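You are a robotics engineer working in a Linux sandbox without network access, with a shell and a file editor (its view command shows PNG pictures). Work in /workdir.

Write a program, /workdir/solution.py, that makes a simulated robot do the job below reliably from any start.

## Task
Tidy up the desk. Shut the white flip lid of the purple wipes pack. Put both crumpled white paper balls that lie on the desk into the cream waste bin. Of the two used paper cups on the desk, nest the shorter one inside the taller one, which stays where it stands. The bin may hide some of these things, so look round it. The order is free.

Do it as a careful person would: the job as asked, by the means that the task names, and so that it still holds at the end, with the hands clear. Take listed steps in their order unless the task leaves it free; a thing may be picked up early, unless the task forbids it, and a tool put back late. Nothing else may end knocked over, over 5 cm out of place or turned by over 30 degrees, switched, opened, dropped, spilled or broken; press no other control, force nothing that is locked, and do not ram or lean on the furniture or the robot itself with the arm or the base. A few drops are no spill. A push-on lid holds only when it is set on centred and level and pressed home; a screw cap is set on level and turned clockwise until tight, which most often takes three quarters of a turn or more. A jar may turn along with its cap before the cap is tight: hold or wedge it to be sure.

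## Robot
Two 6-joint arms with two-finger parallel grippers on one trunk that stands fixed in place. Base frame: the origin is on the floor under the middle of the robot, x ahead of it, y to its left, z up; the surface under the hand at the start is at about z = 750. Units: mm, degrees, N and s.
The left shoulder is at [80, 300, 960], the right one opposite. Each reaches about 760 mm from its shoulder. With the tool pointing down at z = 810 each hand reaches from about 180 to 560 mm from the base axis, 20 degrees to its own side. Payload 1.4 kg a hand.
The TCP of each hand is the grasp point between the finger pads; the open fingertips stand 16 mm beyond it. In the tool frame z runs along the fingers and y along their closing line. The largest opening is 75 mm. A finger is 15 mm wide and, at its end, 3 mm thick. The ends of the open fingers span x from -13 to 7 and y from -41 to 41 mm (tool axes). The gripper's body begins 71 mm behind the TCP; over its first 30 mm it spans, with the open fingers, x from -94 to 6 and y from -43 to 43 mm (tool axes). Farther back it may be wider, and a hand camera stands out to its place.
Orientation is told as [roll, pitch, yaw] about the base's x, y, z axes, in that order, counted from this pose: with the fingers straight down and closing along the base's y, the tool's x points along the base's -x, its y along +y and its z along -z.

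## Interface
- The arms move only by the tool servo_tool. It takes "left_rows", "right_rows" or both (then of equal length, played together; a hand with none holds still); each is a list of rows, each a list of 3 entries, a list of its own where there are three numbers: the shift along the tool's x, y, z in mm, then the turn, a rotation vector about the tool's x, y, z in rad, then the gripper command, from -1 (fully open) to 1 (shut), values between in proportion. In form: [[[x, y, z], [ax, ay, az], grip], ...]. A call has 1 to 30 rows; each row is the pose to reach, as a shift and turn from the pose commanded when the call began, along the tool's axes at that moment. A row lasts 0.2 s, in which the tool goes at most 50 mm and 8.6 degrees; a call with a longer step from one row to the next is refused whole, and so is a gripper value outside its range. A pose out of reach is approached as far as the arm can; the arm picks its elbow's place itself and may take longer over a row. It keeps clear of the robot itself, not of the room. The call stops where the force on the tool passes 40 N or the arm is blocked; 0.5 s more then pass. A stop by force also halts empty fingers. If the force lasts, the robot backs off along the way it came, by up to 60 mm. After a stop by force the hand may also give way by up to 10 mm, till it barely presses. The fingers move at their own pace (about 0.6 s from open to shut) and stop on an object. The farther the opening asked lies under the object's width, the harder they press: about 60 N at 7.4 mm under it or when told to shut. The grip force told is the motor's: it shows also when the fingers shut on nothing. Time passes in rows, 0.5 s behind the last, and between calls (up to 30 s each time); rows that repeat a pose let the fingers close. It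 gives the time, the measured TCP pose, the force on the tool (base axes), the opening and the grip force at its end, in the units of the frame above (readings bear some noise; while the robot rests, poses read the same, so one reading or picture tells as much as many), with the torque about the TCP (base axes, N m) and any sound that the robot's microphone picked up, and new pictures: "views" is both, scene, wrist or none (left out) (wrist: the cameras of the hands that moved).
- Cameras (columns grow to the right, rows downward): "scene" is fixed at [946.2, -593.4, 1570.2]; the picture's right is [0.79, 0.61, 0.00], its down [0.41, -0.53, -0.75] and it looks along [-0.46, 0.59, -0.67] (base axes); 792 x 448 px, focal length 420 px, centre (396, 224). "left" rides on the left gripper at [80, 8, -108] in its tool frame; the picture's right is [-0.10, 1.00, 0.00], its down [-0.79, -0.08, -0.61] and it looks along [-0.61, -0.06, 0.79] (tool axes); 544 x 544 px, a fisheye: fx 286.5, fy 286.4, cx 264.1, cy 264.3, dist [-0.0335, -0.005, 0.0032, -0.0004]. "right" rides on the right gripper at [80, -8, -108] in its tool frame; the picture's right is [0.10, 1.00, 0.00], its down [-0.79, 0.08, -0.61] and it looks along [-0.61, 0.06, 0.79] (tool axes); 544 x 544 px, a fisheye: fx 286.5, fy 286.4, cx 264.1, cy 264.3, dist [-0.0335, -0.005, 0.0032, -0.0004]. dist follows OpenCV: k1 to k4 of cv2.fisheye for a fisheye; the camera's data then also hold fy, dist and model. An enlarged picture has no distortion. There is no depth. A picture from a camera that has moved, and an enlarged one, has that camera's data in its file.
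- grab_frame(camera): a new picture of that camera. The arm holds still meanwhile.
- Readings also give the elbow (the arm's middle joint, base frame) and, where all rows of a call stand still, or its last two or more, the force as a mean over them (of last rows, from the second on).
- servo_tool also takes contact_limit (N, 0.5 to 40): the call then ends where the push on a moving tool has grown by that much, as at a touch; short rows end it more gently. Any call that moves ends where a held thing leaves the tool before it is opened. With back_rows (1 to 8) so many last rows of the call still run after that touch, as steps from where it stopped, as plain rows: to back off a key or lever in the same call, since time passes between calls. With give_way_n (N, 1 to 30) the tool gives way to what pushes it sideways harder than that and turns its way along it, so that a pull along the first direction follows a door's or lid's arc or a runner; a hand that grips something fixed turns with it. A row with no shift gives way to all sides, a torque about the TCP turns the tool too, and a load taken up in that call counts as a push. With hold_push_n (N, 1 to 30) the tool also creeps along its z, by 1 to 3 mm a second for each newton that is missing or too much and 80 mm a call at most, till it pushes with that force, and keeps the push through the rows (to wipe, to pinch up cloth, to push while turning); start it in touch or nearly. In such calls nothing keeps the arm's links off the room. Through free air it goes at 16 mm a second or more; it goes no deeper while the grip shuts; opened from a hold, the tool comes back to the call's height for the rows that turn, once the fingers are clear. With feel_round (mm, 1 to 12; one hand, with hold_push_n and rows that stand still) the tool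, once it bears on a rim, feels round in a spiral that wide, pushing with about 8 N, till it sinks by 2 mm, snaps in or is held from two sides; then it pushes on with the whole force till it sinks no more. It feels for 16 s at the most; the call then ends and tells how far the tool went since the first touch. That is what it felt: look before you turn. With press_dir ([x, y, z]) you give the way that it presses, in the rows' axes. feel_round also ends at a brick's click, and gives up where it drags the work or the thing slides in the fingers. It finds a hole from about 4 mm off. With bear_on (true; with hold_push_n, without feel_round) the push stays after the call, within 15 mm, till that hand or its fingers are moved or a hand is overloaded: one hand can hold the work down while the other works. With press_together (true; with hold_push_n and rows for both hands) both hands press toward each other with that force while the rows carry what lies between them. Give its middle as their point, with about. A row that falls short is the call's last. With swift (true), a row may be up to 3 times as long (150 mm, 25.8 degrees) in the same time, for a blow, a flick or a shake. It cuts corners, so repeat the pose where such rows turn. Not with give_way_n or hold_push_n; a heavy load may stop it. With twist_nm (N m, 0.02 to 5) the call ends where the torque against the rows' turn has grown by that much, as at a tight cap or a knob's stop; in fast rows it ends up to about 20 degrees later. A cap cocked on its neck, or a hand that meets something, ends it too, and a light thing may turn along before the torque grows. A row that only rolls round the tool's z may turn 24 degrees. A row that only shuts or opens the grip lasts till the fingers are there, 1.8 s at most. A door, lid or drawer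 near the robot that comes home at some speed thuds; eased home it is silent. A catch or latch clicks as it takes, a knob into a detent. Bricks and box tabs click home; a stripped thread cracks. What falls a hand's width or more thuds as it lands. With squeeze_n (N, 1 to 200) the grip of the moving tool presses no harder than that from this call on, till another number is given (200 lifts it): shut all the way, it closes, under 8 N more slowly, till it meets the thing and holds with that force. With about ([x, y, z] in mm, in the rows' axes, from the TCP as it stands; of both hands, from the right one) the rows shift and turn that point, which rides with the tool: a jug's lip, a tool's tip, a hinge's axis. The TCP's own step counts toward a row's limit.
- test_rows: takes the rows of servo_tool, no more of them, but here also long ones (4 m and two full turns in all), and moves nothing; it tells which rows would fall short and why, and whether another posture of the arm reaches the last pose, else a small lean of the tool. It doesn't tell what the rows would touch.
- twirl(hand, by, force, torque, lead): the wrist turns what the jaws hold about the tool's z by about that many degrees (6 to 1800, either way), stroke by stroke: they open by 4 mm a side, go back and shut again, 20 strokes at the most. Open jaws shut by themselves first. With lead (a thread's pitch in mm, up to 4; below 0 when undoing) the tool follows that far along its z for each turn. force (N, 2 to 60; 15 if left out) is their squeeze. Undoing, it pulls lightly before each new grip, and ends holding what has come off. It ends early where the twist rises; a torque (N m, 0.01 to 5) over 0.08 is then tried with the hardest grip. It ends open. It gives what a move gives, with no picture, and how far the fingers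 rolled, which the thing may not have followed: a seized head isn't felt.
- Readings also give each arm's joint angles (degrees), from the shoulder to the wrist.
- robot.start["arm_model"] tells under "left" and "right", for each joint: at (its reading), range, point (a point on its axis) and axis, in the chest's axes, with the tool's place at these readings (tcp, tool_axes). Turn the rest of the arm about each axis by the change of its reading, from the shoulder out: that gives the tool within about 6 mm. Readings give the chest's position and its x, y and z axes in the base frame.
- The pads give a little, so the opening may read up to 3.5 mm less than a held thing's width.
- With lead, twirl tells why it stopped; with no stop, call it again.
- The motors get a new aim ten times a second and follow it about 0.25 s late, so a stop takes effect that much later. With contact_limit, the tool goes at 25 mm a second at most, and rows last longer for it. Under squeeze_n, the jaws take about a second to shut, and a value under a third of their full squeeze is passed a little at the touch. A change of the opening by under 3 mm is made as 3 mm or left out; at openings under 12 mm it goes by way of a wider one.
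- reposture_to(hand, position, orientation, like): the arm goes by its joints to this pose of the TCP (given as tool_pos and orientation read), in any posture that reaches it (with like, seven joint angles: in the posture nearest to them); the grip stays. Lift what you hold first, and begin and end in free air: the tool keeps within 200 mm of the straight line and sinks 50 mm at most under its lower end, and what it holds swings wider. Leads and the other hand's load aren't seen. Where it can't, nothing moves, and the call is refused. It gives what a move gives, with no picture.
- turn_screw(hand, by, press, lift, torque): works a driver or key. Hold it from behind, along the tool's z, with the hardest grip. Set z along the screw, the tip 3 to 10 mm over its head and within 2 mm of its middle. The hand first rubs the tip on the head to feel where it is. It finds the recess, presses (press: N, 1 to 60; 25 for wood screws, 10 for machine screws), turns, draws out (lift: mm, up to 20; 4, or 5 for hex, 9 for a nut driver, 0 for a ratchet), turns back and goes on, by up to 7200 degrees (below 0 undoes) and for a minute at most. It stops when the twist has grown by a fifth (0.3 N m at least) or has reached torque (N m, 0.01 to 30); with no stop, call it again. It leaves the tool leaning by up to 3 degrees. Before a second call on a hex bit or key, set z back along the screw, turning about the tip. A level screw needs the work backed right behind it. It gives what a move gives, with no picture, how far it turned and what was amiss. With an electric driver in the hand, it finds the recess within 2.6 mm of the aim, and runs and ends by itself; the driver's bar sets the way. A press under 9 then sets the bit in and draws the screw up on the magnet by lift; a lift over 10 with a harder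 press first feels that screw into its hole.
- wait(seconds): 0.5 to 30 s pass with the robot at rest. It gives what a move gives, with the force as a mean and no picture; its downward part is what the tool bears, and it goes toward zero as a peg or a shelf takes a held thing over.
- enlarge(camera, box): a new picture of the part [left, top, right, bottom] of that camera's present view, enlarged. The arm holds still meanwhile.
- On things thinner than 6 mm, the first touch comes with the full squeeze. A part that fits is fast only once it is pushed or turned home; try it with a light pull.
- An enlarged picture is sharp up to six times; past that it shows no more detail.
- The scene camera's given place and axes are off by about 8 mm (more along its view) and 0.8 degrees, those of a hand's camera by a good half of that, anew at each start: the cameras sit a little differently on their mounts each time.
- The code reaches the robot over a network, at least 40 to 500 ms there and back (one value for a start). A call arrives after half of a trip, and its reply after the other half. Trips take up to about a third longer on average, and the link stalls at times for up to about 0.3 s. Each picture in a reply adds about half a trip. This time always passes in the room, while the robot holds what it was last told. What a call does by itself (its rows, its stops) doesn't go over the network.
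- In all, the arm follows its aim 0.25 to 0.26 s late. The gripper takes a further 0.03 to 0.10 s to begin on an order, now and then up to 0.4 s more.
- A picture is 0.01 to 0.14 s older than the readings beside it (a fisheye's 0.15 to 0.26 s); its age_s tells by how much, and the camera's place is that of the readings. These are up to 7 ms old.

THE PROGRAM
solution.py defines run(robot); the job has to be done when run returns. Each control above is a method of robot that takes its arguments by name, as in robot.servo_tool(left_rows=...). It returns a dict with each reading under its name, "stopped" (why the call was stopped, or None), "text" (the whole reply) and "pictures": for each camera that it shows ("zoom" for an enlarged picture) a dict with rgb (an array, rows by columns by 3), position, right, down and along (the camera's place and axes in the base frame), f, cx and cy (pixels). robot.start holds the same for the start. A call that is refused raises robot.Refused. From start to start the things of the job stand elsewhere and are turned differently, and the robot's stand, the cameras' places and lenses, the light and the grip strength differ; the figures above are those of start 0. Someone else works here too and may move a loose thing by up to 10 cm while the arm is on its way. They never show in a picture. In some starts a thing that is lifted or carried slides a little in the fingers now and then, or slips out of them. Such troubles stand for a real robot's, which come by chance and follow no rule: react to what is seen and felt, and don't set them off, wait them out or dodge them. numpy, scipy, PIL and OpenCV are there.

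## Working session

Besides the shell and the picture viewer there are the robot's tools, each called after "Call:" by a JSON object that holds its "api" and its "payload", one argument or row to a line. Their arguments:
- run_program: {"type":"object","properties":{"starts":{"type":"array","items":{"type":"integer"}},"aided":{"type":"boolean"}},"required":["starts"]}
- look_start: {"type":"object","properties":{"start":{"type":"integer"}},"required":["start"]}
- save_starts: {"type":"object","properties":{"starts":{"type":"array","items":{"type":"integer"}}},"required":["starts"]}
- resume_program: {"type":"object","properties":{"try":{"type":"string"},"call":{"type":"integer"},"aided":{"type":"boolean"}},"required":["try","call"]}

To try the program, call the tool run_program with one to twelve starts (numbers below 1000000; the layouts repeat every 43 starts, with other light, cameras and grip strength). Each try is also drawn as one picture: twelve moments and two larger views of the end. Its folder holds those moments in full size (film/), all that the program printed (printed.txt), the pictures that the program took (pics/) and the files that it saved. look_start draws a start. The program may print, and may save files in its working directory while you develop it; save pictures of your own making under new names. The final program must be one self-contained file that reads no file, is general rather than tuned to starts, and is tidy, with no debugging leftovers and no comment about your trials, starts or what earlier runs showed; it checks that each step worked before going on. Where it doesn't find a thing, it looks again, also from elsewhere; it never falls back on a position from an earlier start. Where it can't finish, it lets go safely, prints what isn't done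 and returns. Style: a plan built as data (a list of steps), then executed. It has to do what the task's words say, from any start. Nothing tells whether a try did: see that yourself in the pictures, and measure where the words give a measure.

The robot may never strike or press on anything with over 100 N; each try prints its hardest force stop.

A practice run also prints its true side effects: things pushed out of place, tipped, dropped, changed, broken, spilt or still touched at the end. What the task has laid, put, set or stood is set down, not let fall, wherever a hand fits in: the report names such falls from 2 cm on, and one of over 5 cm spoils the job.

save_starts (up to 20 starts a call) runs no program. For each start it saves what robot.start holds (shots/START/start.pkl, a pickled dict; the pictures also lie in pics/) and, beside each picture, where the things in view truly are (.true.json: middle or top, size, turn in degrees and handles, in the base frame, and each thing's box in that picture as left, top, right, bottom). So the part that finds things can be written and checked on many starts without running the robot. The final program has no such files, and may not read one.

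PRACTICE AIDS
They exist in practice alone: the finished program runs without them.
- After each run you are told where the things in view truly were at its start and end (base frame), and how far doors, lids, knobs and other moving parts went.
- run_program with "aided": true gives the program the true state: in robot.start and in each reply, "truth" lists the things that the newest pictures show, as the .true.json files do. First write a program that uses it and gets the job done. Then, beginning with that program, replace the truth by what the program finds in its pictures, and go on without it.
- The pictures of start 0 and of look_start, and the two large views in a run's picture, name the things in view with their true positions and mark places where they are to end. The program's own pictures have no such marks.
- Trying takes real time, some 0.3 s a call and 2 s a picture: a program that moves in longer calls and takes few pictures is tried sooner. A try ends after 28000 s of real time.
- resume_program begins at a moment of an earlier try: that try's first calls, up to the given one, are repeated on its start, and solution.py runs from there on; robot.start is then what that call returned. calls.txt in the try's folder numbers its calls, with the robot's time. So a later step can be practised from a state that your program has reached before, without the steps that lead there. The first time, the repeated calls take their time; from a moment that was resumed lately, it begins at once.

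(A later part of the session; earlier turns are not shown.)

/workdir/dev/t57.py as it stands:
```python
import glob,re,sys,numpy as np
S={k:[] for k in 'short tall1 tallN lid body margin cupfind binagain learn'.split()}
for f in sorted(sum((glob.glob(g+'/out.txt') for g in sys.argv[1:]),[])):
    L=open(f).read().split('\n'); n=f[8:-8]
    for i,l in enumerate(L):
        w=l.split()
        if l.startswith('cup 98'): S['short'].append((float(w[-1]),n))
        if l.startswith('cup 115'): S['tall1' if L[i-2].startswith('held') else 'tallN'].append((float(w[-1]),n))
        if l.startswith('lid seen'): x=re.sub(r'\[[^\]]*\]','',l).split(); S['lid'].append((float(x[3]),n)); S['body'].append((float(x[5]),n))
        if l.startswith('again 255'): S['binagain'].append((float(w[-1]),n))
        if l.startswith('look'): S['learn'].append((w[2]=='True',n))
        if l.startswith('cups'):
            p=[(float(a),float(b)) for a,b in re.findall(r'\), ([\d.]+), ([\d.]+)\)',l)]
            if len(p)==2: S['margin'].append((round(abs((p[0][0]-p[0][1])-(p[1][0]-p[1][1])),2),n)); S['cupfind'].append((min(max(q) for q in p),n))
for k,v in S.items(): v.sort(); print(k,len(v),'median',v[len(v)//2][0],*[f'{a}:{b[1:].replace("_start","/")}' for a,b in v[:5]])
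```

Call:
{"api": "run_program", "payload": {
  "starts": [17695,109458,42035,653668,194429,47714,305629,3813]
}}

```text
start 17695: the program ran to its end; ended at 206 s after 146 calls; force stops 0; side effects: none; picture: runs/047_start17695/film.png
truly, at the start (base frame, mm): wipes lid middle [660.0, 154.0, 845.0], turned to 100.0 degrees (shut 0.0, open 150.0); paper ball middle [722.0, -348.0, 773.0]; waste bin middle [513.0, -130.0, 878.0], turned 8.0 degrees; paper ball middle [487.0, 155.0, 768.0]; used paper cup middle [612.0, -410.0, 799.0], turned 22.0 degrees; tall used paper cup middle [720.0, -250.0, 808.0], turned -90.0 degrees; wet wipe middle [660.0, 120.0, 799.0], its own corners [[592.0, 82.0, 798.0], [593.0, 153.0, 802.0], [728.0, 153.0, 802.0], [727.0, 82.0, 798.0]], 36% lying open; wet wipes pack middle [660.0, 120.0, 781.0], turned -90.0 degrees; charging plug middle [665.0, -519.0, 754.0], turned 90.0 degrees
truly, at the end (base frame, mm): wipes lid middle [662.0, 118.0, 816.0], turned to -0.0 degrees (shut 0.0, open 150.0); paper ball middle [505.0, -129.0, 783.0]; waste bin middle [513.0, -130.0, 878.0], turned 8.0 degrees; used paper cup middle [720.0, -250.0, 843.0], turned 67.0 degrees; tall used paper cup middle [720.0, -250.0, 808.0], turned -90.0 degrees
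truly, parts that move: wipes lid turns from 0 (shut) to 150 (open) degrees: 100 at the start, -0 to 100 on the way, -0 at the end; small notebook cover turns from 0 (shut) to 175 (open) degrees: -0 at the start, -0 to -0 on the way, -0 at the end; earbud case lid turns from 0 (shut) to 105 (open) degrees: -0 at the start, -0 to -0 on the way, -0 at the end; forward arrow key slides from 0 (shut) to 1 (open) mm: -0 at the start, -0 to -0 on the way, -0 at the end; down arrow key slides from 0 (shut) to 1 (open) mm: -0 at the start, -0 to -0 on the way, -0 at the end; up arrow key slides from 0 (shut) to 1 (open) mm: -0 at the start, -0 to -0 on the way, -0 at the end; back arrow key slides from 0 (shut) to 1 (open) mm: -0 at the start, -0 to -0 on the way, -0 at the end; second shift key slides from 0 (shut) to 1 (open) mm: -0 at the start, -0 to -0 on the way, -0 at the end
Could not put the other paper ball into the bin this time: there is too little room at a paper ball.
The desk is tidy.

start 109458: the program ran to its end; ended at 247 s after 138 calls; force stops 0; side effects: none; picture: runs/047_start109458/film.png
truly, at the start (base frame, mm): wipes lid middle [660.0, 204.0, 845.0], turned to 100.0 degrees (shut 0.0, open 150.0); paper ball middle [722.0, -298.0, 773.0]; waste bin middle [443.0, -32.0, 878.0], turned -84.0 degrees; paper ball middle [487.0, 205.0, 768.0]; used paper cup middle [410.0, -358.0, 799.0], turned -84.0 degrees; tall used paper cup middle [672.0, -202.0, 808.0], turned 63.0 degrees; wet wipe middle [660.0, 170.0, 799.0], its own corners [[592.0, 132.0, 798.0], [593.0, 203.0, 802.0], [728.0, 203.0, 802.0], [727.0, 132.0, 798.0]], 36% lying open; wet wipes pack middle [660.0, 170.0, 781.0], turned -90.0 degrees
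truly, at the end (base frame, mm): wipes lid middle [661.0, 169.0, 816.0], turned to -0.0 degrees (shut 0.0, open 150.0); waste bin middle [443.0, -32.0, 878.0], turned -84.0 degrees; used paper cup middle [667.0, -202.0, 843.0], turned -105.0 degrees; tall used paper cup middle [667.0, -202.0, 808.0], turned 75.0 degrees
truly, parts that move: wipes lid turns from 0 (shut) to 150 (open) degrees: 100 at the start, -0 to 100 on the way, -0 at the end; small notebook cover turns from 0 (shut) to 175 (open) degrees: -0 at the start, -0 to -0 on the way, -0 at the end; earbud case lid turns from 0 (shut) to 105 (open) degrees: -0 at the start, -0 to -0 on the way, -0 at the end; forward arrow key slides from 0 (shut) to 1 (open) mm: -0 at the start, -0 to -0 on the way, -0 at the end; down arrow key slides from 0 (shut) to 1 (open) mm: -0 at the start, -0 to -0 on the way, -0 at the end; end key slides from 0 (shut) to 1 (open) mm: -0 at the start, -0 to -0 on the way, -0 at the end; up arrow key slides from 0 (shut) to 1 (open) mm: -0 at the start, -0 to -0 on the way, -0 at the end; ctrl key slides from 0 (shut) to 1 (open) mm: -0 at the start, -0 to -0 on the way, -0 at the end
The desk is tidy.

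start 42035: the program ran to its end; ended at 226 s after 140 calls; force stops 0; side effects: none; picture: runs/047_start42035/film.png
truly, at the start (base frame, mm): wipes lid middle [610.0, 204.0, 845.0], turned to 100.0 degrees (shut 0.0, open 150.0); paper ball middle [672.0, -298.0, 773.0]; waste bin middle [483.0, -31.0, 878.0], turned -173.0 degrees; paper ball middle [437.0, 205.0, 768.0]; used paper cup middle [389.0, -223.0, 799.0], turned 104.0 degrees; tall used paper cup middle [670.0, -200.0, 808.0], turned -90.0 degrees; wet wipe middle [610.0, 170.0, 799.0], its own corners [[542.0, 132.0, 798.0], [543.0, 203.0, 802.0], [678.0, 203.0, 802.0], [677.0, 132.0, 798.0]], 36% lying open; wet wipes pack middle [610.0, 170.0, 781.0], turned -90.0 degrees; discarded note middle [454.0, -59.0, 754.0], its own corners [[463.0, -6.0, 754.0], [401.0, -50.0, 754.0], [445.0, -112.0, 754.0], [507.0, -68.0, 754.0]], 100% lying open; charging plug middle [615.0, -469.0, 754.0], turned 90.0 degrees; binned tissue middle [498.0, -24.0, 765.0], its own corners [[527.0, 21.0, 795.0], [435.0, 48.0, 760.0], [484.0, -69.0, 786.0], [559.0, -84.0, 754.0]], 72% lying open; bottle cap middle [805.0, -387.0, 940.0], turned -90.0 degrees; small notebook cover middle [813.0, 333.0, 754.0], turned to -0.0 degrees (shut 0.0, open 175.0); small notebook middle [813.0, 333.0, 752.0], turned 39.0 degrees; earbud case lid middle [814.0, 180.0, 771.0], turned to -0.0 degrees (shut 0.0, open 105.0)
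truly, at the end (base frame, mm): wipes lid middle [610.0, 169.0, 816.0], turned to -0.0 degrees (shut 0.0, open 150.0); waste bin middle [483.0, -31.0, 878.0], turned -173.0 degrees; paper ball middle [452.0, -15.0, 772.0]; used paper cup middle [667.0, -202.0, 843.0], turned 59.0 degrees; tall used paper cup middle [667.0, -202.0, 808.0], turned -98.0 degrees; discarded note middle [457.0, -61.0, 754.0], its own corners [[467.0, -8.0, 754.0], [404.0, -51.0, 754.0], [447.0, -114.0, 754.0], [510.0, -71.0, 754.0]], 100% lying open; charging plug middle [615.0, -469.0, 754.0], turned 90.0 degrees
truly, parts that move: wipes lid turns from 0 (shut) to 150 (open) degrees: 100 at the start, -0 to 100 on the way, -0 at the end; small notebook cover turns from 0 (shut) to 175 (open) degrees: -0 at the start, -0 to -0 on the way, -0 at the end; earbud case lid turns from 0 (shut) to 105 (open) degrees: -0 at the start, -0 to -0 on the way, -0 at the end; ctrl key slides from 0 (shut) to 1 (open) mm: -0 at the start, -0 to -0 on the way, -0 at the end; fn key slides from 0 (shut) to 1 (open) mm: -0 at the start, -0 to -0 on the way, -0 at the end; shift key slides from 0 (shut) to 1 (open) mm: -0 at the start, -0 to -0 on the way, -0 at the end; click pad slides from 0 (shut) to 1 (open) mm: -0 at the start, -0 to -0 on the way, -0 at the end; second shift key slides from 0 (shut) to 1 (open) mm: -0 at the start, -0 to -0 on the way, -0 at the end
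The desk is tidy.

start 653668: the program ran to its end; ended at 243 s after 146 calls; force stops 0; side effects: none; picture: runs/047_start653668/film.png
truly, at the start (base frame, mm): wipes lid middle [660.0, 254.0, 845.0], turned to 100.0 degrees (shut 0.0, open 150.0); paper ball middle [722.0, -248.0, 773.0]; waste bin middle [444.0, 18.0, 878.0], turned 3.0 degrees; paper ball middle [487.0, 255.0, 768.0]; used paper cup middle [543.0, -285.0, 799.0], turned -108.0 degrees; tall used paper cup middle [671.0, -51.0, 808.0], turned -36.0 degrees; wet wipe middle [660.0, 220.0, 799.0], its own corners [[592.0, 182.0, 798.0], [593.0, 253.0, 802.0], [728.0, 253.0, 802.0], [727.0, 182.0, 798.0]], 36% lying open; wet wipes pack middle [660.0, 220.0, 781.0], turned -90.0 degrees; binned tissue middle [429.0, 12.0, 765.0], its own corners [[396.0, -31.0, 795.0], [487.0, -64.0, 759.0], [446.0, 56.0, 786.0], [372.0, 76.0, 754.0]], 71% lying open
truly, at the end (base frame, mm): wipes lid middle [663.0, 218.0, 816.0], turned to -0.0 degrees (shut 0.0, open 150.0); waste bin middle [444.0, 18.0, 878.0], turned 3.0 degrees; used paper cup middle [667.0, -54.0, 843.0], turned -67.0 degrees; tall used paper cup middle [667.0, -54.0, 808.0], turned -45.0 degrees
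truly, parts that move: wipes lid turns from 0 (shut) to 150 (open) degrees: 100 at the start, -0 to 100 on the way, -0 at the end; small notebook cover turns from 0 (shut) to 175 (open) degrees: -0 at the start, -0 to -0 on the way, -0 at the end; earbud case lid turns from 0 (shut) to 105 (open) degrees: -0 at the start, -0 to -0 on the way, -0 at the end; ctrl key slides from 0 (shut) to 1 (open) mm: -0 at the start, -0 to -0 on the way, -0 at the end; fn key slides from 0 (shut) to 1 (open) mm: -0 at the start, -0 to -0 on the way, -0 at the end; shift key slides from 0 (shut) to 1 (open) mm: -0 at the start, -0 to -0 on the way, -0 at the end; forward arrow key slides from 0 (shut) to 1 (open) mm: -0 at the start, -0 to -0 on the way, -0 at the end; down arrow key slides from 0 (shut) to 1 (open) mm: -0 at the start, -0 to -0 on the way, -0 at the end
The desk is tidy.

start 194429: the program ran to its end; ended at 223 s after 150 calls; force stops 0; side effects: none; picture: runs/047_start194429/film.png
truly, at the start (base frame, mm): wipes lid middle [660.0, 204.0, 845.0], turned to 100.0 degrees (shut 0.0, open 150.0); paper ball middle [722.0, -298.0, 773.0]; waste bin middle [464.0, -60.0, 878.0], turned -162.0 degrees; paper ball middle [487.0, 205.0, 768.0]; used paper cup middle [496.0, -407.0, 799.0], turned 36.0 degrees; tall used paper cup middle [704.0, -175.0, 808.0], turned 59.0 degrees; binned tissue middle [477.0, -50.0, 765.0], its own corners [[497.0, 0.0, 795.0], [402.0, 8.0, 760.0], [472.0, -97.0, 786.0], [549.0, -97.0, 754.0]], 72% lying open; wet wipe middle [660.0, 170.0, 799.0], its own corners [[592.0, 132.0, 798.0], [593.0, 203.0, 802.0], [728.0, 203.0, 802.0], [727.0, 132.0, 798.0]], 36% lying open; wet wipes pack middle [660.0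, 170.0, 781.0], turned -90.0 degrees; charging plug middle [665.0, -469.0, 754.0], turned 90.0 degrees
truly, at the end (base frame, mm): wipes lid middle [663.0, 168.0, 816.0], turned to -0.0 degrees (shut 0.0, open 150.0); paper ball middle [421.0, -107.0, 781.0]; waste bin middle [464.0, -60.0, 878.0], turned -162.0 degrees; paper ball middle [435.0, -49.0, 772.0]; used paper cup middle [703.0, -174.0, 843.0], turned 58.0 degrees; tall used paper cup middle [703.0, -174.0, 808.0], turned 58.0 degrees
truly, parts that move: wipes lid turns from 0 (shut) to 150 (open) degrees: 100 at the start, -0 to 100 on the way, -0 at the end; small notebook cover turns from 0 (shut) to 175 (open) degrees: -0 at the start, -0 to -0 on the way, -0 at the end; earbud case lid turns from 0 (shut) to 105 (open) degrees: -0 at the start, -0 to -0 on the way, -0 at the end; ctrl key slides from 0 (shut) to 1 (open) mm: -0 at the start, -0 to -0 on the way, -0 at the end; forward arrow key slides from 0 (shut) to 1 (open) mm: -0 at the start, -0 to -0 on the way, -0 at the end; down arrow key slides from 0 (shut) to 1 (open) mm: -0 at the start, -0 to -0 on the way, -0 at the end; up arrow key slides from 0 (shut) to 1 (open) mm: -0 at the start, -0 to -0 on the way, -0 at the end; second shift key slides from 0 (shut) to 1 (open) mm: -0 at the start, -0 to -0 on the way, -0 at the end
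The desk is tidy.

start 47714: the program ran to its end; ended at 244 s after 162 calls; force stops 0; side effects: none; picture: runs/047_start47714/film.png
truly, at the start (base frame, mm): wipes lid middle [610.0, 204.0, 845.0], turned to 100.0 degrees (shut 0.0, open 150.0); paper ball middle [672.0, -298.0, 773.0]; waste bin middle [444.0, -42.0, 878.0], turned -95.0 degrees; paper ball middle [437.0, 205.0, 768.0]; used paper cup middle [359.0, -340.0, 799.0], turned -137.0 degrees; tall used paper cup middle [631.0, -98.0, 808.0], turned -76.0 degrees; wet wipe middle [610.0, 170.0, 799.0], its own corners [[542.0, 132.0, 798.0], [543.0, 203.0, 802.0], [678.0, 203.0, 802.0], [677.0, 132.0, 798.0]], 36% lying open; wet wipes pack middle [610.0, 170.0, 781.0], turned -90.0 degrees; binned tissue middle [440.0, -26.0, 765.0], its own corners [[402.0, 12.0, 795.0], [357.0, -73.0, 760.0], [481.0, -49.0, 786.0], [512.0, 21.0, 754.0]], 72% lying open; charging plug middle [615.0, -469.0, 754.0], turned 90.0 degrees; drinking bottle middle [805.0, -385.0, 845.0], turned -90.0 degrees; bottle cap middle [805.0, -387.0, 940.0], turned -90.0 degrees; small notebook cover middle [813.0, 333.0, 754.0], turned to -0.0 degrees (shut 0.0, open 175.0); earbud case lid middle [814.0, 180.0, 771.0], turned to -0.0 degrees (shut 0.0, open 105.0)
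truly, at the end (base frame, mm): wipes lid middle [611.0, 169.0, 816.0], turned to -0.0 degrees (shut 0.0, open 150.0); waste bin middle [444.0, -42.0, 878.0], turned -95.0 degrees; used paper cup middle [631.0, -99.0, 842.0], turned -9.0 degrees; tall used paper cup middle [631.0, -99.0, 808.0], turned -76.0 degrees; charging plug middle [615.0, -469.0, 754.0], turned 90.0 degrees; binned tissue middle [443.0, -31.0, 762.0], its own corners [[400.0, 12.0, 796.0], [358.0, -76.0, 758.0], [486.0, -65.0, 775.0], [512.0, 21.0, 755.0]], 78% lying open; wet wipes pack middle [611.0, 170.0, 781.0], turned -90.0 degrees
truly, parts that move: wipes lid turns from 0 (shut) to 150 (open) degrees: 100 at the start, -0 to 100 on the way, -0 at the end; small notebook cover turns from 0 (shut) to 175 (open) degrees: -0 at the start, -0 to -0 on the way, -0 at the end; earbud case lid turns from 0 (shut) to 105 (open) degrees: -0 at the start, -0 to -0 on the way, -0 at the end; ctrl key slides from 0 (shut) to 1 (open) mm: -0 at the start, -0 to -0 on the way, -0 at the end; fn key slides from 0 (shut) to 1 (open) mm: -0 at the start, -0 to -0 on the way, -0 at the end; shift key slides from 0 (shut) to 1 (open) mm: -0 at the start, -0 to -0 on the way, -0 at the end; caps key slides from 0 (shut) to 1 (open) mm: -0 at the start, -0 to -0 on the way, -0 at the end; forward arrow key slides from 0 (shut) to 1 (open) mm: -0 at the start, -0 to -0 on the way, -0 at the end
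The desk is tidy.

start 305629: the program ran to its end; ended at 246 s after 156 calls; force stops 0; side effects: none; picture: runs/047_start305629/film.png
truly, at the start (base frame, mm): wipes lid middle [660.0, 204.0, 845.0], turned to 100.0 degrees (shut 0.0, open 150.0); paper ball middle [722.0, -298.0, 773.0]; waste bin middle [515.0, -24.0, 878.0], turned -88.0 degrees; paper ball middle [487.0, 205.0, 768.0]; used paper cup middle [543.0, -283.0, 799.0], turned -99.0 degrees; tall used paper cup middle [705.0, -106.0, 808.0], turned 163.0 degrees; wet wipe middle [660.0, 170.0, 799.0], its own corners [[592.0, 132.0, 798.0], [593.0, 203.0, 802.0], [728.0, 203.0, 802.0], [727.0, 132.0, 798.0]], 36% lying open; wet wipes pack middle [660.0, 170.0, 781.0], turned -90.0 degrees; charging plug middle [665.0, -469.0, 754.0], turned 90.0 degrees
truly, at the end (base frame, mm): wipes lid middle [663.0, 168.0, 816.0], turned to -0.0 degrees (shut 0.0, open 150.0); waste bin middle [515.0, -24.0, 878.0], turned -88.0 degrees; used paper cup middle [705.0, -106.0, 848.0], turned -31.0 degrees; tall used paper cup middle [705.0, -106.0, 808.0], turned 162.0 degrees
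truly, parts that move: wipes lid turns from 0 (shut) to 150 (open) degrees: 100 at the start, -0 to 100 on the way, -0 at the end; small notebook cover turns from 0 (shut) to 175 (open) degrees: -0 at the start, -0 to -0 on the way, -0 at the end; earbud case lid turns from 0 (shut) to 105 (open) degrees: -0 at the start, -0 to -0 on the way, -0 at the end; forward arrow key slides from 0 (shut) to 1 (open) mm: -0 at the start, -0 to -0 on the way, -0 at the end; down arrow key slides from 0 (shut) to 1 (open) mm: -0 at the start, -0 to -0 on the way, -0 at the end; end key slides from 0 (shut) to 1 (open) mm: -0 at the start, -0 to -0 on the way, -0 at the end; up arrow key slides from 0 (shut) to 1 (open) mm: -0 at the start, -0 to -0 on the way, -0 at the end; second shift key slides from 0 (shut) to 1 (open) mm: -0 at the start, -0 to -0 on the way, -0 at the end
The desk is tidy.

start 3813: the program ran to its end; ended at 292 s after 151 calls; force stops 0; side effects: none; picture: runs/047_start3813/film.png
truly, at the start (base frame, mm): wipes lid middle [660.0, 204.0, 845.0], turned to 100.0 degrees (shut 0.0, open 150.0); paper ball middle [722.0, -298.0, 773.0]; waste bin middle [490.0, -75.0, 878.0], turned 4.0 degrees; paper ball middle [487.0, 205.0, 768.0]; used paper cup middle [402.0, -307.0, 799.0], turned -93.0 degrees; tall used paper cup middle [825.0, -272.0, 808.0], turned -113.0 degrees; binned tissue middle [475.0, -81.0, 765.0], its own corners [[443.0, -126.0, 795.0], [535.0, -156.0, 760.0], [491.0, -37.0, 786.0], [417.0, -19.0, 754.0]], 71% lying open; wet wipe middle [660.0, 170.0, 799.0], its own corners [[592.0, 132.0, 798.0], [593.0, 203.0, 802.0], [728.0, 203.0, 802.0], [727.0, 132.0, 798.0]], 36% lying open; discarded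 note middle [520.0, -49.0, 754.0], its own corners [[509.0, -101.0, 754.0], [572.0, -60.0, 754.0], [531.0, 4.0, 754.0], [467.0, -37.0, 754.0]], 100% lying open; wet wipes pack middle [660.0, 170.0, 781.0], turned -90.0 degrees; charging plug middle [665.0, -469.0, 754.0], turned 90.0 degrees
truly, at the end (base frame, mm): wipes lid middle [664.0, 168.0, 816.0], turned to -0.0 degrees (shut 0.0, open 150.0); paper ball middle [527.0, -125.0, 779.0]; waste bin middle [490.0, -75.0, 878.0], turned 5.0 degrees; paper ball middle [458.0, -53.0, 772.0]; used paper cup middle [825.0, -272.0, 843.0], turned -135.0 degrees; tall used paper cup middle [825.0, -272.0, 808.0], turned -113.0 degrees; binned tissue middle [480.0, -79.0, 761.0], its own corners [[442.0, -128.0, 796.0], [534.0, -155.0, 758.0], [500.0, -30.0, 787.0], [420.0, -16.0, 754.0]], 79% lying open
truly, parts that move: wipes lid turns from 0 (shut) to 150 (open) degrees: 100 at the start, -0 to 100 on the way, -0 at the end; small notebook cover turns from 0 (shut) to 175 (open) degrees: -0 at the start, -0 to -0 on the way, -0 at the end; earbud case lid turns from 0 (shut) to 105 (open) degrees: -0 at the start, -0 to -0 on the way, -0 at the end; forward arrow key slides from 0 (shut) to 1 (open) mm: -0 at the start, -0 to -0 on the way, -0 at the end; down arrow key slides from 0 (shut) to 1 (open) mm: -0 at the start, -0 to -0 on the way, -0 at the end; up arrow key slides from 0 (shut) to 1 (open) mm: -0 at the start, -0 to -0 on the way, -0 at the end; ctrl key slides from 0 (shut) to 1 (open) mm: -0 at the start, -0 to -0 on the way, -0 at the end; click pad slides from 0 (shut) to 1 (open) mm: -0 at the start, -0 to -0 on the way, -0 at the end
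The desk is tidy.
```

```bash
cd /workdir/dev; cp ../solution.py good_047.py; python3 t57.py '../runs/047*'; grep -h "^END" ../runs/047*/out.txt | tr '\n' ' '; grep -h "^inner" ../runs/047*/out.txt | tr '\n' ' '
```

```text
short 32 median 0.91 0.83:47/47714 0.84:47/17695 0.84:47/194429 0.84:47/653668 0.87:47/194429
tall1 10 median 0.87 0.76:47/194429 0.82:47/305629 0.83:47/42035 0.83:47/47714 0.84:47/17695
tallN 40 median 0.84 0.7:47/109458 0.73:47/305629 0.76:47/194429 0.76:47/305629 0.77:47/42035
lid 8 median 0.46 0.39:47/109458 0.43:47/47714 0.44:47/42035 0.45:47/305629 0.46:47/653668
body 8 median 0.24 0.18:47/109458 0.21:47/17695 0.21:47/47714 0.23:47/194429 0.24:47/3813
margin 27 median 1.19 0.57:47/194429 0.59:47/194429 0.61:47/194429 0.96:47/653668 0.96:47/653668
cupfind 27 median 1.22 1.07:47/194429 1.08:47/194429 1.08:47/194429 1.09:47/194429 1.2:47/653668
binagain 16 median 0.74 0.46:47/3813 0.56:47/194429 0.59:47/194429 0.65:47/17695 0.68:47/17695
learn 32 median True False:47/3813 True:47/109458 True:47/109458 True:47/109458 True:47/109458
END [] 27.68 223 END [] 24.94 225 END [] 29.14 242 END [] 28.05 236 END [] 32.88 279 END [] 27.6 214 END [] 33.4 255 END [] 29.55 248 inner 141.76 0.89 inner 143.23 0.89 inner 142.88 0.79 inner 146.56 0.9 inner 137.85 0.82 inner 142.21 0.86 inner 140.87 0.75 inner 140.6 0.82 
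```

```bash
cd /workdir; ls; cd dev; cat final.py; python3 final.py; wc -l final_solution.py
```

```text
__pycache__
dev
pics
runs
shots
solution.py
src
start0
# final.py: writes dev/final_solution.py = src/* without the debug lines
import glob,re,ast,sys
parts=[]
for f in sorted(glob.glob('/workdir/src/*.py')):
    t='\n'.join(l for l in open(f).read().split('\n') if not l.endswith('#D')).strip('\n')
    if t: parts.append(t)
s='\n\n\n'.join(parts)+'\n'
for a,b in [('except self.robot.Refused as refusal:','except self.robot.Refused:'),('        learnt = arm.learn(view, self.map)','        arm.learn(view, self.map)'),
            ('    except Failed as trouble:\n        if arm.held','    except Failed:\n        if arm.held')]:
    assert s.count(a)==1,a; s=s.replace(a,b)
s=re.sub(r'\n{4,}','\n\n\n',s)
open('/workdir/dev/final_solution.py','w').write(s)
assert not re.search(r'\b(note|DEBUG|pickle)\b|keep\("',s)
tree=ast.parse(s)
names=[n.id for n in ast.walk(tree) if isinstance(n,ast.Name) and isinstance(n.ctx,ast.Load)]+[n.attr for n in ast.walk(tree) if isinstance(n,ast.Attribute) and isinstance(n.ctx,ast.Load)]
for fn in ast.walk(tree):
    if isinstance(fn,ast.FunctionDef):
        loads={n.id for n in ast.walk(fn) if isinstance(n,ast.Name) and isinstance(n.ctx,ast.Load)}
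        un={n.id for n in ast.walk(fn) if isinstance(n,ast.Name) and isinstance(n.ctx,ast.Store)}|{a.arg for a in fn.args.args}
        if un-loads-{'_','self'}: print('unused in',fn.name,un-loads-{'_','self'})
        if fn.name not in names and not fn.name.startswith('__') and fn.name!='run': print('never used',fn.name)
for n in tree.body:
    if isinstance(n,ast.Assign):
        for m in ast.walk(n.targets[0]):
            if isinstance(m,ast.Name) and m.id not in names: print('unused constant',m.id)
print(s.count('\n'),'lines; longest',max(map(len,s.split('\n'))),'; over 130:',sum(len(l)>130 for l in s.split('\n')))
1808 lines; longest 131 ; over 130: 1
1808 final_solution.py
```

```bash
cd /workdir/dev; sed -n 1,470p final_solution.py
```

```text
"""Tidy the desk: shut the wipes lid, bin both paper balls, nest the paper cups.

All places are kept in the desk frame, which is the base frame as the scene camera sees it.
Each arm learns where its hand truly is in that frame by matching the grain of the desk between
its own camera and the scene camera.  Units: mm, degrees, N.
"""
from collections import namedtuple
from contextlib import contextmanager
from copy import copy
from dataclasses import dataclass, field
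from functools import cached_property, partial

import cv2
import numpy as np
from scipy.ndimage import map_coordinates
from scipy.optimize import least_squares
from scipy.sparse.csgraph import dijkstra
from scipy.spatial.transform import Rotation

DESK = 750.0
UP = np.array([0.0, 0.0, 1.0])
WORK_AREA = np.array([[290.0, -590.0], [910.0, 450.0]])

# Cups and bin are open cones: radii of the foot, of the wall's top and of the rim's crest.  So are the nested cups.
Cone = namedtuple("Cone", "foot wall rim bead height")
SHORT_CUP = Cone(foot=26.5, wall=37.2, rim=37.2, bead=1.6, height=98.0)
TALL_CUP = SHORT_CUP._replace(height=115.0)
STACKS = [TALL_CUP._replace(wall=37.2 + 0.093 * rise, height=115.0 + rise) for rise in (21, 25, 29, 33, 37, 43)]
BIN = Cone(foot=96.0, wall=124.0, rim=125.5, bead=5.0, height=255.0)
BALL_RADIUS = 30.0  # the least that a crumpled sheet has, though from afar only its core may show
BALL_HEIGHT = 0.66  # of a ball's middle over the desk, in radii


class Failed(Exception):
    """A step did not work out; it may be tried again."""


# ---------------------------------------------------------------- geometry

def rot(axis, angle):
    """Rotation matrices about a coordinate axis (0, 1, 2), for one angle or an array of them."""
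    angle = np.radians(np.asarray(angle, float))
    i, j = (axis + 1) % 3, (axis + 2) % 3
    matrix = np.zeros(angle.shape + (3, 3))
    matrix[..., axis, axis] = 1
    matrix[..., i, i] = matrix[..., j, j] = np.cos(angle)
    matrix[..., j, i] = np.sin(angle)
    matrix[..., i, j] = -np.sin(angle)
    return matrix


def turn(vector):
    return Rotation.from_rotvec(vector, degrees=True).as_matrix()


def turn_of(matrix):
    return Rotation.from_matrix(matrix).as_rotvec(degrees=True)


def attitude(yaw, tilt, roll=0.0):
    """Tool axes for fingers that head along yaw, are tilted up from straight down, and rolled."""
    return rot(2, yaw) @ rot(1, 180.0 - np.asarray(tilt, float)) @ rot(2, roll)


def heading(yaw):
    return rot(2, yaw)[..., 0]


def bearing(vector):
    return np.degrees(np.arctan2(vector[..., 1], vector[..., 0]))


def apply(matrix, vector):
    return (matrix @ np.asarray(vector, float)[..., None])[..., 0]


def norm(vector):
    return np.linalg.norm(vector, axis=-1)


def unit(vector):
    return vector / (norm(vector)[..., None] + 1e-12)


def grid(*axes):
    """All combinations of the given values, one a row."""
    return np.stack(np.meshgrid(*axes, indexing="ij"), -1).reshape(-1, len(axes)).astype(float)


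def span(reach, step):
    return np.arange(-(reach // step), reach // step + 1) * step


def at_height(place, height):
    return np.array([place[0], place[1], DESK + height])


def blur(image, sigma):
    return cv2.GaussianBlur(image, (0, 0), sigma)


def disc(radius):
    size = 2 * max(int(round(radius)), 1) + 1
    return cv2.getStructuringElement(cv2.MORPH_ELLIPSE, (size, size))


# ---------------------------------------------------------------- the things on the desk
# Each has a middle, outline points that enclose it, and a gap from any point to its surface.

@dataclass(eq=False)
class Vessel:
    cone: Cone
    foot: np.ndarray
    lean: np.ndarray = field(default_factory=lambda: np.eye(3))
    oval: tuple = (1.0, 1.0, 1.0)

    def place(self, local):
        return self.foot + np.multiply(local, self.oval) @ self.lean.T

    def local(self, points):
        return (points - self.foot) @ self.lean / self.oval

    @property
    def middle(self):
        return self.place(UP * self.cone.height / 2)

    def outline(self, grow=0.0):
        ring, cone = heading(np.arange(0, 360, 12)), self.cone
        foot, rim = ring * (cone.foot + grow), ring * (cone.rim + cone.bead + grow)
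        return self.place(np.r_[foot - UP * grow, rim + UP * (cone.height + grow)])

    def moved(self, shift, axes):
        return Vessel(self.cone, shift + axes @ self.foot, axes @ self.lean, self.oval)

    def spheres(self):
        """Spheres that cover a cup."""
        ring = heading(np.arange(0, 360, 45))
        return np.c_[self.place(np.r_[ring * 18 + UP * 9, ring * 26 + UP * 88, [UP * 48]]), [12] * 8 + [14] * 8 + [33]]

    def gap(self, points):
        local = self.local(points)
        offset = np.stack([norm(local[..., :2]) - self.cone.foot, local[..., 2]], -1)
        wall = np.array([self.cone.rim - self.cone.foot, self.cone.height])
        return norm(offset - np.clip(offset @ wall / (wall @ wall), 0, 1)[..., None] * wall) - self.cone.bead


@dataclass(eq=False)
class Ball:
    middle: np.ndarray
    radius: float

    def outline(self, grow=0.0):
        return self.middle + (self.radius + grow) * unit(grid(*[[-1, -0.4, 0.4, 1]] * 3))

    def moved(self, shift, axes):
        return Ball(shift + axes @ self.middle, self.radius)

    def spheres(self):
        return np.r_[self.middle, self.radius][None]

    def gap(self, points):
        return norm(points - self.middle) - self.radius


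@dataclass(eq=False)
class Pack:
    """The wipes pack.  Its own x runs along it and its y toward the side of the lid's hinge."""
    foot: np.ndarray
    yaw: float
    lid_open: bool = True
    certain: bool = True

    HALF = np.array([100.0, 50.0, 34.0])
    HINGE, LID_HALF, LID_CORNER, LID_SWING = np.array([0.0, 29.0, 65.0]), np.array([39.0, 28.0, 0.0]), 13.0, 100.0

    def place(self, local):
        return self.foot + np.asarray(local, float) @ rot(2, self.yaw).T

    @property
    def middle(self):
        return self.foot + UP * self.HALF[2]

    def skin(self):
        """Points on the rounded body."""
        ring = heading(np.arange(0, 360, 5.0)) * [1, 1.7, 0]
        ring /= (ring ** 6).sum(1, keepdims=True) ** (1 / 6)
        levels = [(90, 44, 3), (99, 50, 28), (92, 48, 45), (82, 42, 59), (50, 22, 61)]
        return self.place(np.concatenate([ring * [length, width, 0] + UP * height for length, width, height in levels]))

    def lid(self, grow=0.0):
        """Points round the open lid's edge, in order."""
        ring = heading(np.arange(0, 360, 7.5)) * (self.LID_HALF + [4, 4, 0])
        core = ring.clip(*np.outer([-1, 1], self.LID_HALF - [self.LID_CORNER, self.LID_CORNER, 0]))
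        edge = core + (self.LID_CORNER + grow) * unit(ring - core) - self.LID_HALF * [0, 1, 0]
        return self.place(self.HINGE + edge @ rot(0, -self.LID_SWING).T)

    def outline(self, grow=0.0):
        points = np.r_[self.skin(), self.lid(7)] if self.lid_open else self.skin()
        return points + grow * unit(points - self.middle)

    def gap(self, points):
        local = (points - self.foot) @ rot(2, self.yaw)
        boxes = [(UP * self.HALF[2], self.HALF), ([0, 35, 96], [42, 10, 34])][:1 + self.lid_open]
        beyond = np.array([np.abs(local - middle) - half for middle, half in boxes])
        return (norm(np.maximum(beyond, 0)) + np.minimum(beyond.max(-1), 0)).min(0)


@dataclass(eq=False)
class Level:
    """Everything up to a height over the desk: it stands in for the things that are not yet found."""
    height: float

    def gap(self, points):
        return points[..., 2] - DESK - self.height


# ---------------------------------------------------------------- pictures

class View:
    """A picture, the pose of its camera in the desk frame, and which of its pixels are of use."""

    def __init__(self, picture, position=None, axes=None):
        self.lens, self.rgb = picture, picture["rgb"]
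        self.fisheye = picture.get("model") == "fisheye"
        self.centre = np.array([picture["cx"], picture["cy"]], float)
        self.focal = float(picture["f"])
        if position is None:
            position = picture["position"]
            axes = Rotation.from_matrix(np.c_[picture["right"], picture["down"], picture["along"]]).as_matrix()
        self.position, self.axes = np.array(position, float), axes
        self.usable = np.zeros(self.rgb.shape[:2], np.uint8)
        self.usable[2:-2, 2:-2] = 1
        if self.fisheye:
            rows, columns = np.indices(self.usable.shape)
            self.usable[np.hypot(columns - self.centre[0], rows - self.centre[1]) > 1.07 * self.focal] = 0
        self.wood = np.zeros(3, np.float32)

    def _distortion(self, angle):
        return 1 + sum(k * angle ** (2 * n + 2) for n, k in enumerate(self.lens["dist"]))

    def pixels(self, local):
        """Pixels of points that are given in the camera's axes."""
        if not self.fisheye:
            return self.centre + self.focal * local[..., :2] / np.maximum(local[..., 2:], 1e-3)
        off_axis = norm(local[..., :2]) + 1e-9
        angle = np.minimum(np.arctan2(off_axis, local[..., 2]), 1.5)
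        return self.centre + self.focal * local[..., :2] * (angle * self._distortion(angle) / off_axis)[..., None]

    def project(self, points):
        return self.pixels((points - self.position) @ self.axes)

    def rays(self, pixels):
        flat = (np.asarray(pixels, float) - self.centre) / self.focal
        radius = norm(flat)[..., None] + 1e-9
        angle = np.arctan(radius)
        if self.fisheye:
            for _ in range(6):
                angle = radius / self._distortion(angle)
        return np.concatenate([flat / radius * np.sin(angle), np.cos(angle)], -1) @ self.axes.T

    def on_plane(self, pixels, height):
        rays = self.rays(pixels)
        return self.position + rays * (DESK + height - self.position[2]) / np.minimum(rays[..., 2:], -1e-3)

    def scale(self, point):
        """Pixels a millimetre at that point."""
        offset = point - self.position
        return self.focal / (norm(offset) if self.fisheye else np.maximum(offset @ self.axes[:, 2], 1.0))

    def shows(self, pixels):
        return sample(self.usable, pixels, order=0) > 0

    def from_above(self, image, corner, shape, height, step):
        """An image of this view laid on a level plane: rows run along x, columns along y."""
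        xs, ys = corner[0] + step * np.arange(shape[0]), corner[1] + step * np.arange(shape[1])
        bands = [self.project(grid(band, ys, [DESK + height])).astype(np.float32) for band in np.array_split(xs, 10)]
        pixels = np.concatenate(bands).reshape(*shape, 2).clip(-9, 9999)
        return cv2.remap(image.astype(np.float32), pixels[..., 0], pixels[..., 1], cv2.INTER_LINEAR)

    def outline_mask(self, points):
        """The pixels within the convex outline of those points."""
        mask = np.zeros_like(self.usable)
        hull = cv2.convexHull(self.project(points).clip(-3000, 3000).round().astype(np.int32))
        return cv2.fillConvexPoly(mask, hull, 1)

    def without(self, things, grow=3.0):
        """The same view, in which the pixels of those things are of no use."""
        view = copy(self)
        view.usable = self.usable.copy()
        for thing in things:
            view.usable[self.outline_mask(thing.outline(grow)) > 0] = 0
        return view

    @cached_property
    def light(self):
        return np.log(blur(self.rgb.mean(2, dtype=np.float32), 0.6) + 4)

    @cached_property
    def slopes(self):
        return np.gradient(blur(self.light, 1.0))[::-1]

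    @cached_property
    def colour(self):
        """Warmth, greenness and brightness, as logarithms and counted from the desk's own."""
        red, green, blue = (np.log(blur(self.rgb[..., k].astype(np.float32), 1.1) + 2) for k in range(3))
        colour = np.dstack([red - blue, green - (red + blue) / 2, (red + green + blue) / 3])
        colour -= self.wood
        return colour

    def wood_colour(self):
        """The colour of the desk as this camera shows it: on the work area, the warm one that is least green."""
        rows, columns = np.nonzero(self.usable[::3, ::3])
        places = self.on_plane(3 * np.c_[columns, rows], 0)[:, :2]
        on_desk = ((places > WORK_AREA[0]) & (places < WORK_AREA[1])).all(1)
        colours = self.colour[3 * rows[on_desk], 3 * columns[on_desk]] + self.wood
        colours = colours[colours[:, 2] > np.median(colours[:, 2]) - 0.5]
        colours = colours[colours[:, 0] > np.percentile(colours[:, 0], 80) - 0.1]
        colours = colours[colours[:, 1] < np.percentile(colours[:, 1], 15) + 0.03]
        return np.median(colours, 0)

    @cached_property
    def bare(self):
        """The pixels that show the bare desk."""
        warmth, green, bright = (blur(self.colour[..., k], 1.0) for k in range(3))
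        return (warmth > -0.14) & (np.abs(green) < 0.036) & (bright > -1.0)

    @cached_property
    def white(self):
        warmth, green, bright = np.moveaxis(self.colour, -1, 0)
        return (warmth < -0.14) & (warmth > -0.62) & (green < 0.03) & (bright > -0.7)

    @cached_property
    def creased(self):
        """How much the light changes in the direction in which it changes least."""
        down, right = np.gradient(blur(self.light, 0.7))
        a, b, c = (blur(product, 3.0) for product in (down * down, down * right, right * right))
        return np.sqrt(np.maximum((a + c) / 2 - np.hypot((a - c) / 2, b), 0))

    @cached_property
    def purple(self):
        return self.white & (self.colour[..., 1] < -0.065) & (self.colour[..., 0] < -0.27)


def sample(image, pixels, order=1):
    return map_coordinates(image, [pixels[..., 1], pixels[..., 0]], order=order, mode="nearest")


class SceneCamera:
    """The fixed camera.  Its views are put together from enlarged pictures."""

    def __init__(self, robot):
        self.robot = robot
        self.whole = View(robot.start["pictures"]["scene"])
        self.wood = self.whole.wood_colour()

    def view(self, points, detail):
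        """A view of the space within those points, with about detail pixels a millimetre; None if out of sight."""
        whole = self.whole
        zoom = float(np.clip(detail / whole.scale(points.mean(0)), 1.5, 6))
        wanted = whole.outline_mask(points)
        left, top, width, height = cv2.boundingRect(wanted)
        if min(width, height) < 8:
            return None
        full = np.array(wanted.shape[::-1])
        low, extent, tile = np.array([left, top]), np.array([width, height]), (full / zoom).astype(int)
        size, centre = (extent * zoom).astype(int), (whole.centre - low) * zoom
        rgb, covered = np.zeros((size[1], size[0], 3), np.uint8), np.zeros(size[::-1], np.uint8)
        counts = np.ceil(extent / (tile - 4)).astype(int)
        starts = [low[k] + (extent[k] - counts[k] * (tile[k] - 4) - 4) // 2 + (tile[k] - 4) * np.arange(counts[k]) for k in (0, 1)]
        for x, y in grid(*starts).clip(0, full - tile).astype(int).tolist():
            box = [x, y, x + int(tile[0]), y + int(tile[1])]
            if wanted[y:box[3], x:box[2]].mean() > 0.02:
                picture = self.robot.enlarge(camera="scene", box=box)["pictures"]["zoom"]
                ratio = whole.focal * zoom / picture["f"]
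                warp = np.c_[ratio * np.eye(2), centre - ratio * np.array([picture["cx"], picture["cy"]])]
                inside = cv2.warpAffine(np.full(picture["rgb"].shape[:2], 255, np.uint8), warp, size.tolist()) == 255
                small = cv2.resize(picture["rgb"], tile.tolist(), interpolation=cv2.INTER_AREA)
                exposure = np.median((small.mean(2) + 1) / (whole.rgb[y:box[3], x:box[2]].mean(2) + 1))
                rgb[inside] = cv2.convertScaleAbs(cv2.warpAffine(picture["rgb"], warp, size.tolist()), alpha=1 / exposure)[inside]
                covered[inside] = 1
        view = View({"rgb": rgb, "f": whole.focal * zoom, "cx": centre[0], "cy": centre[1]}, whole.position, whole.axes)
        view.usable &= cv2.erode(covered, disc(3))
        view.wood = self.wood
        return view


class DeskMap:
    """The grain of the desk from above, a millimetre a cell, gathered from the scene camera."""

    CORNER, SHAPE = np.array([100, -850]), (1050, 1550)
    WINDOW, PATCH, SEARCH, WARP = 440, 40, 48, 24

    def __init__(self):
        self.grain = np.zeros(self.SHAPE, np.float32)
        self.detail = np.zeros(self.SHAPE, np.float32)

    @staticmethod
    def grain_of(view, corner, shape):
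        known = view.from_above(view.bare & view.usable, corner, shape, 0, 1) > 0.99
        if view.fisheye:
            points = grid(corner[0] + np.arange(shape[0]), corner[1] + np.arange(shape[1]), [DESK])
            smear = norm(points - view.position) ** 2 / (view.position[2] - DESK) / view.focal
            known &= smear.reshape(shape) < 2.5
        known = cv2.morphologyEx(known.astype(np.uint8), cv2.MORPH_CLOSE, disc(1))
        known = cv2.erode(known, disc(3)).astype(np.float32)

        def smooth(image, sigma):
            return blur(image * known, sigma) / (blur(known, sigma) + 1e-4)

        light = view.from_above(view.light, corner, shape, 0, 1)
        grain = smooth(light, 1.0) - smooth(light, 5.0)
        return known * grain / (np.sqrt(smooth(grain * grain, 12.0)) + 0.004), known > 0

    def add(self, view):
        rows, columns = view.usable.shape
        corners = view.on_plane(grid([0, columns], [0, rows]), 0)[:, :2] - self.CORNER
        low = np.clip(corners.min(0), 0, np.subtract(self.SHAPE, 20)).astype(int)
        high = np.clip(corners.max(0), low + 20, self.SHAPE).astype(int)
        part = np.s_[low[0]:high[0], low[1]:high[1]]
        grain, known = self.grain_of(view, self.CORNER + low, tuple(high - low))
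        better = known & (self.detail[part] < view.focal)
        self.grain[part][better] = grain[better]
        self.detail[part][better] = view.focal

    def register(self, view, doubt):
        """The shift and turn that put a hand camera right, with their covariance, or None.

        doubt is the covariance of the view's present pose."""
        size, patch, search, warp = self.WINDOW, self.PATCH, self.SEARCH, self.WARP
        look = view.axes[:, 2] - 0.5 * view.axes[:, 1]
        middle = view.position[:2] + look[:2] / max(-look[2], 0.6) * (view.position[2] - DESK)
        low = np.clip(middle - size / 2 - self.CORNER, search, np.subtract(self.SHAPE, size + search)).astype(int)
        part = np.s_[low[0] - search:low[0] + size + search, low[1] - search:low[1] + size + search]
        mapped, corner = self.grain[part], self.CORNER + low
        grain, known = self.grain_of(view, corner, (size, size))
        cells = [(i, j) for i in range(0, size, patch) for j in range(0, size, patch)
                 if known[i:i + patch, j:j + patch].mean() > 0.25]
        if len(cells) < 5:
            return None

        def landing(change, points):
            rays, origin = (points - view.position) @ turn(change[3:]).T, view.position + change[:3]
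            return origin[:2] + rays[:, :2] * (DESK - origin[2]) / rays[:, 2:]

        wide = patch + 2 * search
        matches = [np.pad(cv2.matchTemplate(mapped[i:i + wide, j:j + wide], grain[i:i + patch, j:j + patch],
                                            cv2.TM_CCORR), warp) for i, j in cells]
        centres = np.c_[corner + np.array(cells) + patch / 2, np.full(len(cells), DESK)]
        guesses = []
        count = 200 if doubt[4, 4] < 1 else 1500
        for change in np.random.default_rng(0).multivariate_normal(np.zeros(6), 1.5 * doubt, count):
            moves = landing(change, centres) - centres[:, :2]
            usual = np.median(moves, 0)
            shifts = np.clip(moves - usual, -warp, warp).round().astype(int) + warp
            total = sum(m[i:i + 2 * search + 1, j:j + 2 * search + 1] for m, (i, j) in zip(matches, shifts))
            change[:2] += np.subtract(np.unravel_index(total.argmax(), total.shape), search) - usual
            guesses.append((total.max(), change))

        cell = np.argwhere(known[::2, ::3]) * [2, 3]
        points, values = np.c_[corner + cell, np.full(len(cell), DESK)], grain[cell[:, 0], cell[:, 1]]
        layers = np.dstack([mapped, *np.gradient(mapped), self.detail[part] > 0]).astype(np.float32)
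        prior = np.linalg.inv(9 * doubt)

        def refine(change):
            for _ in range(25):
                landed = landing(change, points)
                where = (landed - corner + search).astype(np.float32)[None]
                found = cv2.remap(layers, where[..., 1], where[..., 0], cv2.INTER_LINEAR)[0]
                shared = found[:, 3] > 0.99
                if shared.sum() < 800:
```

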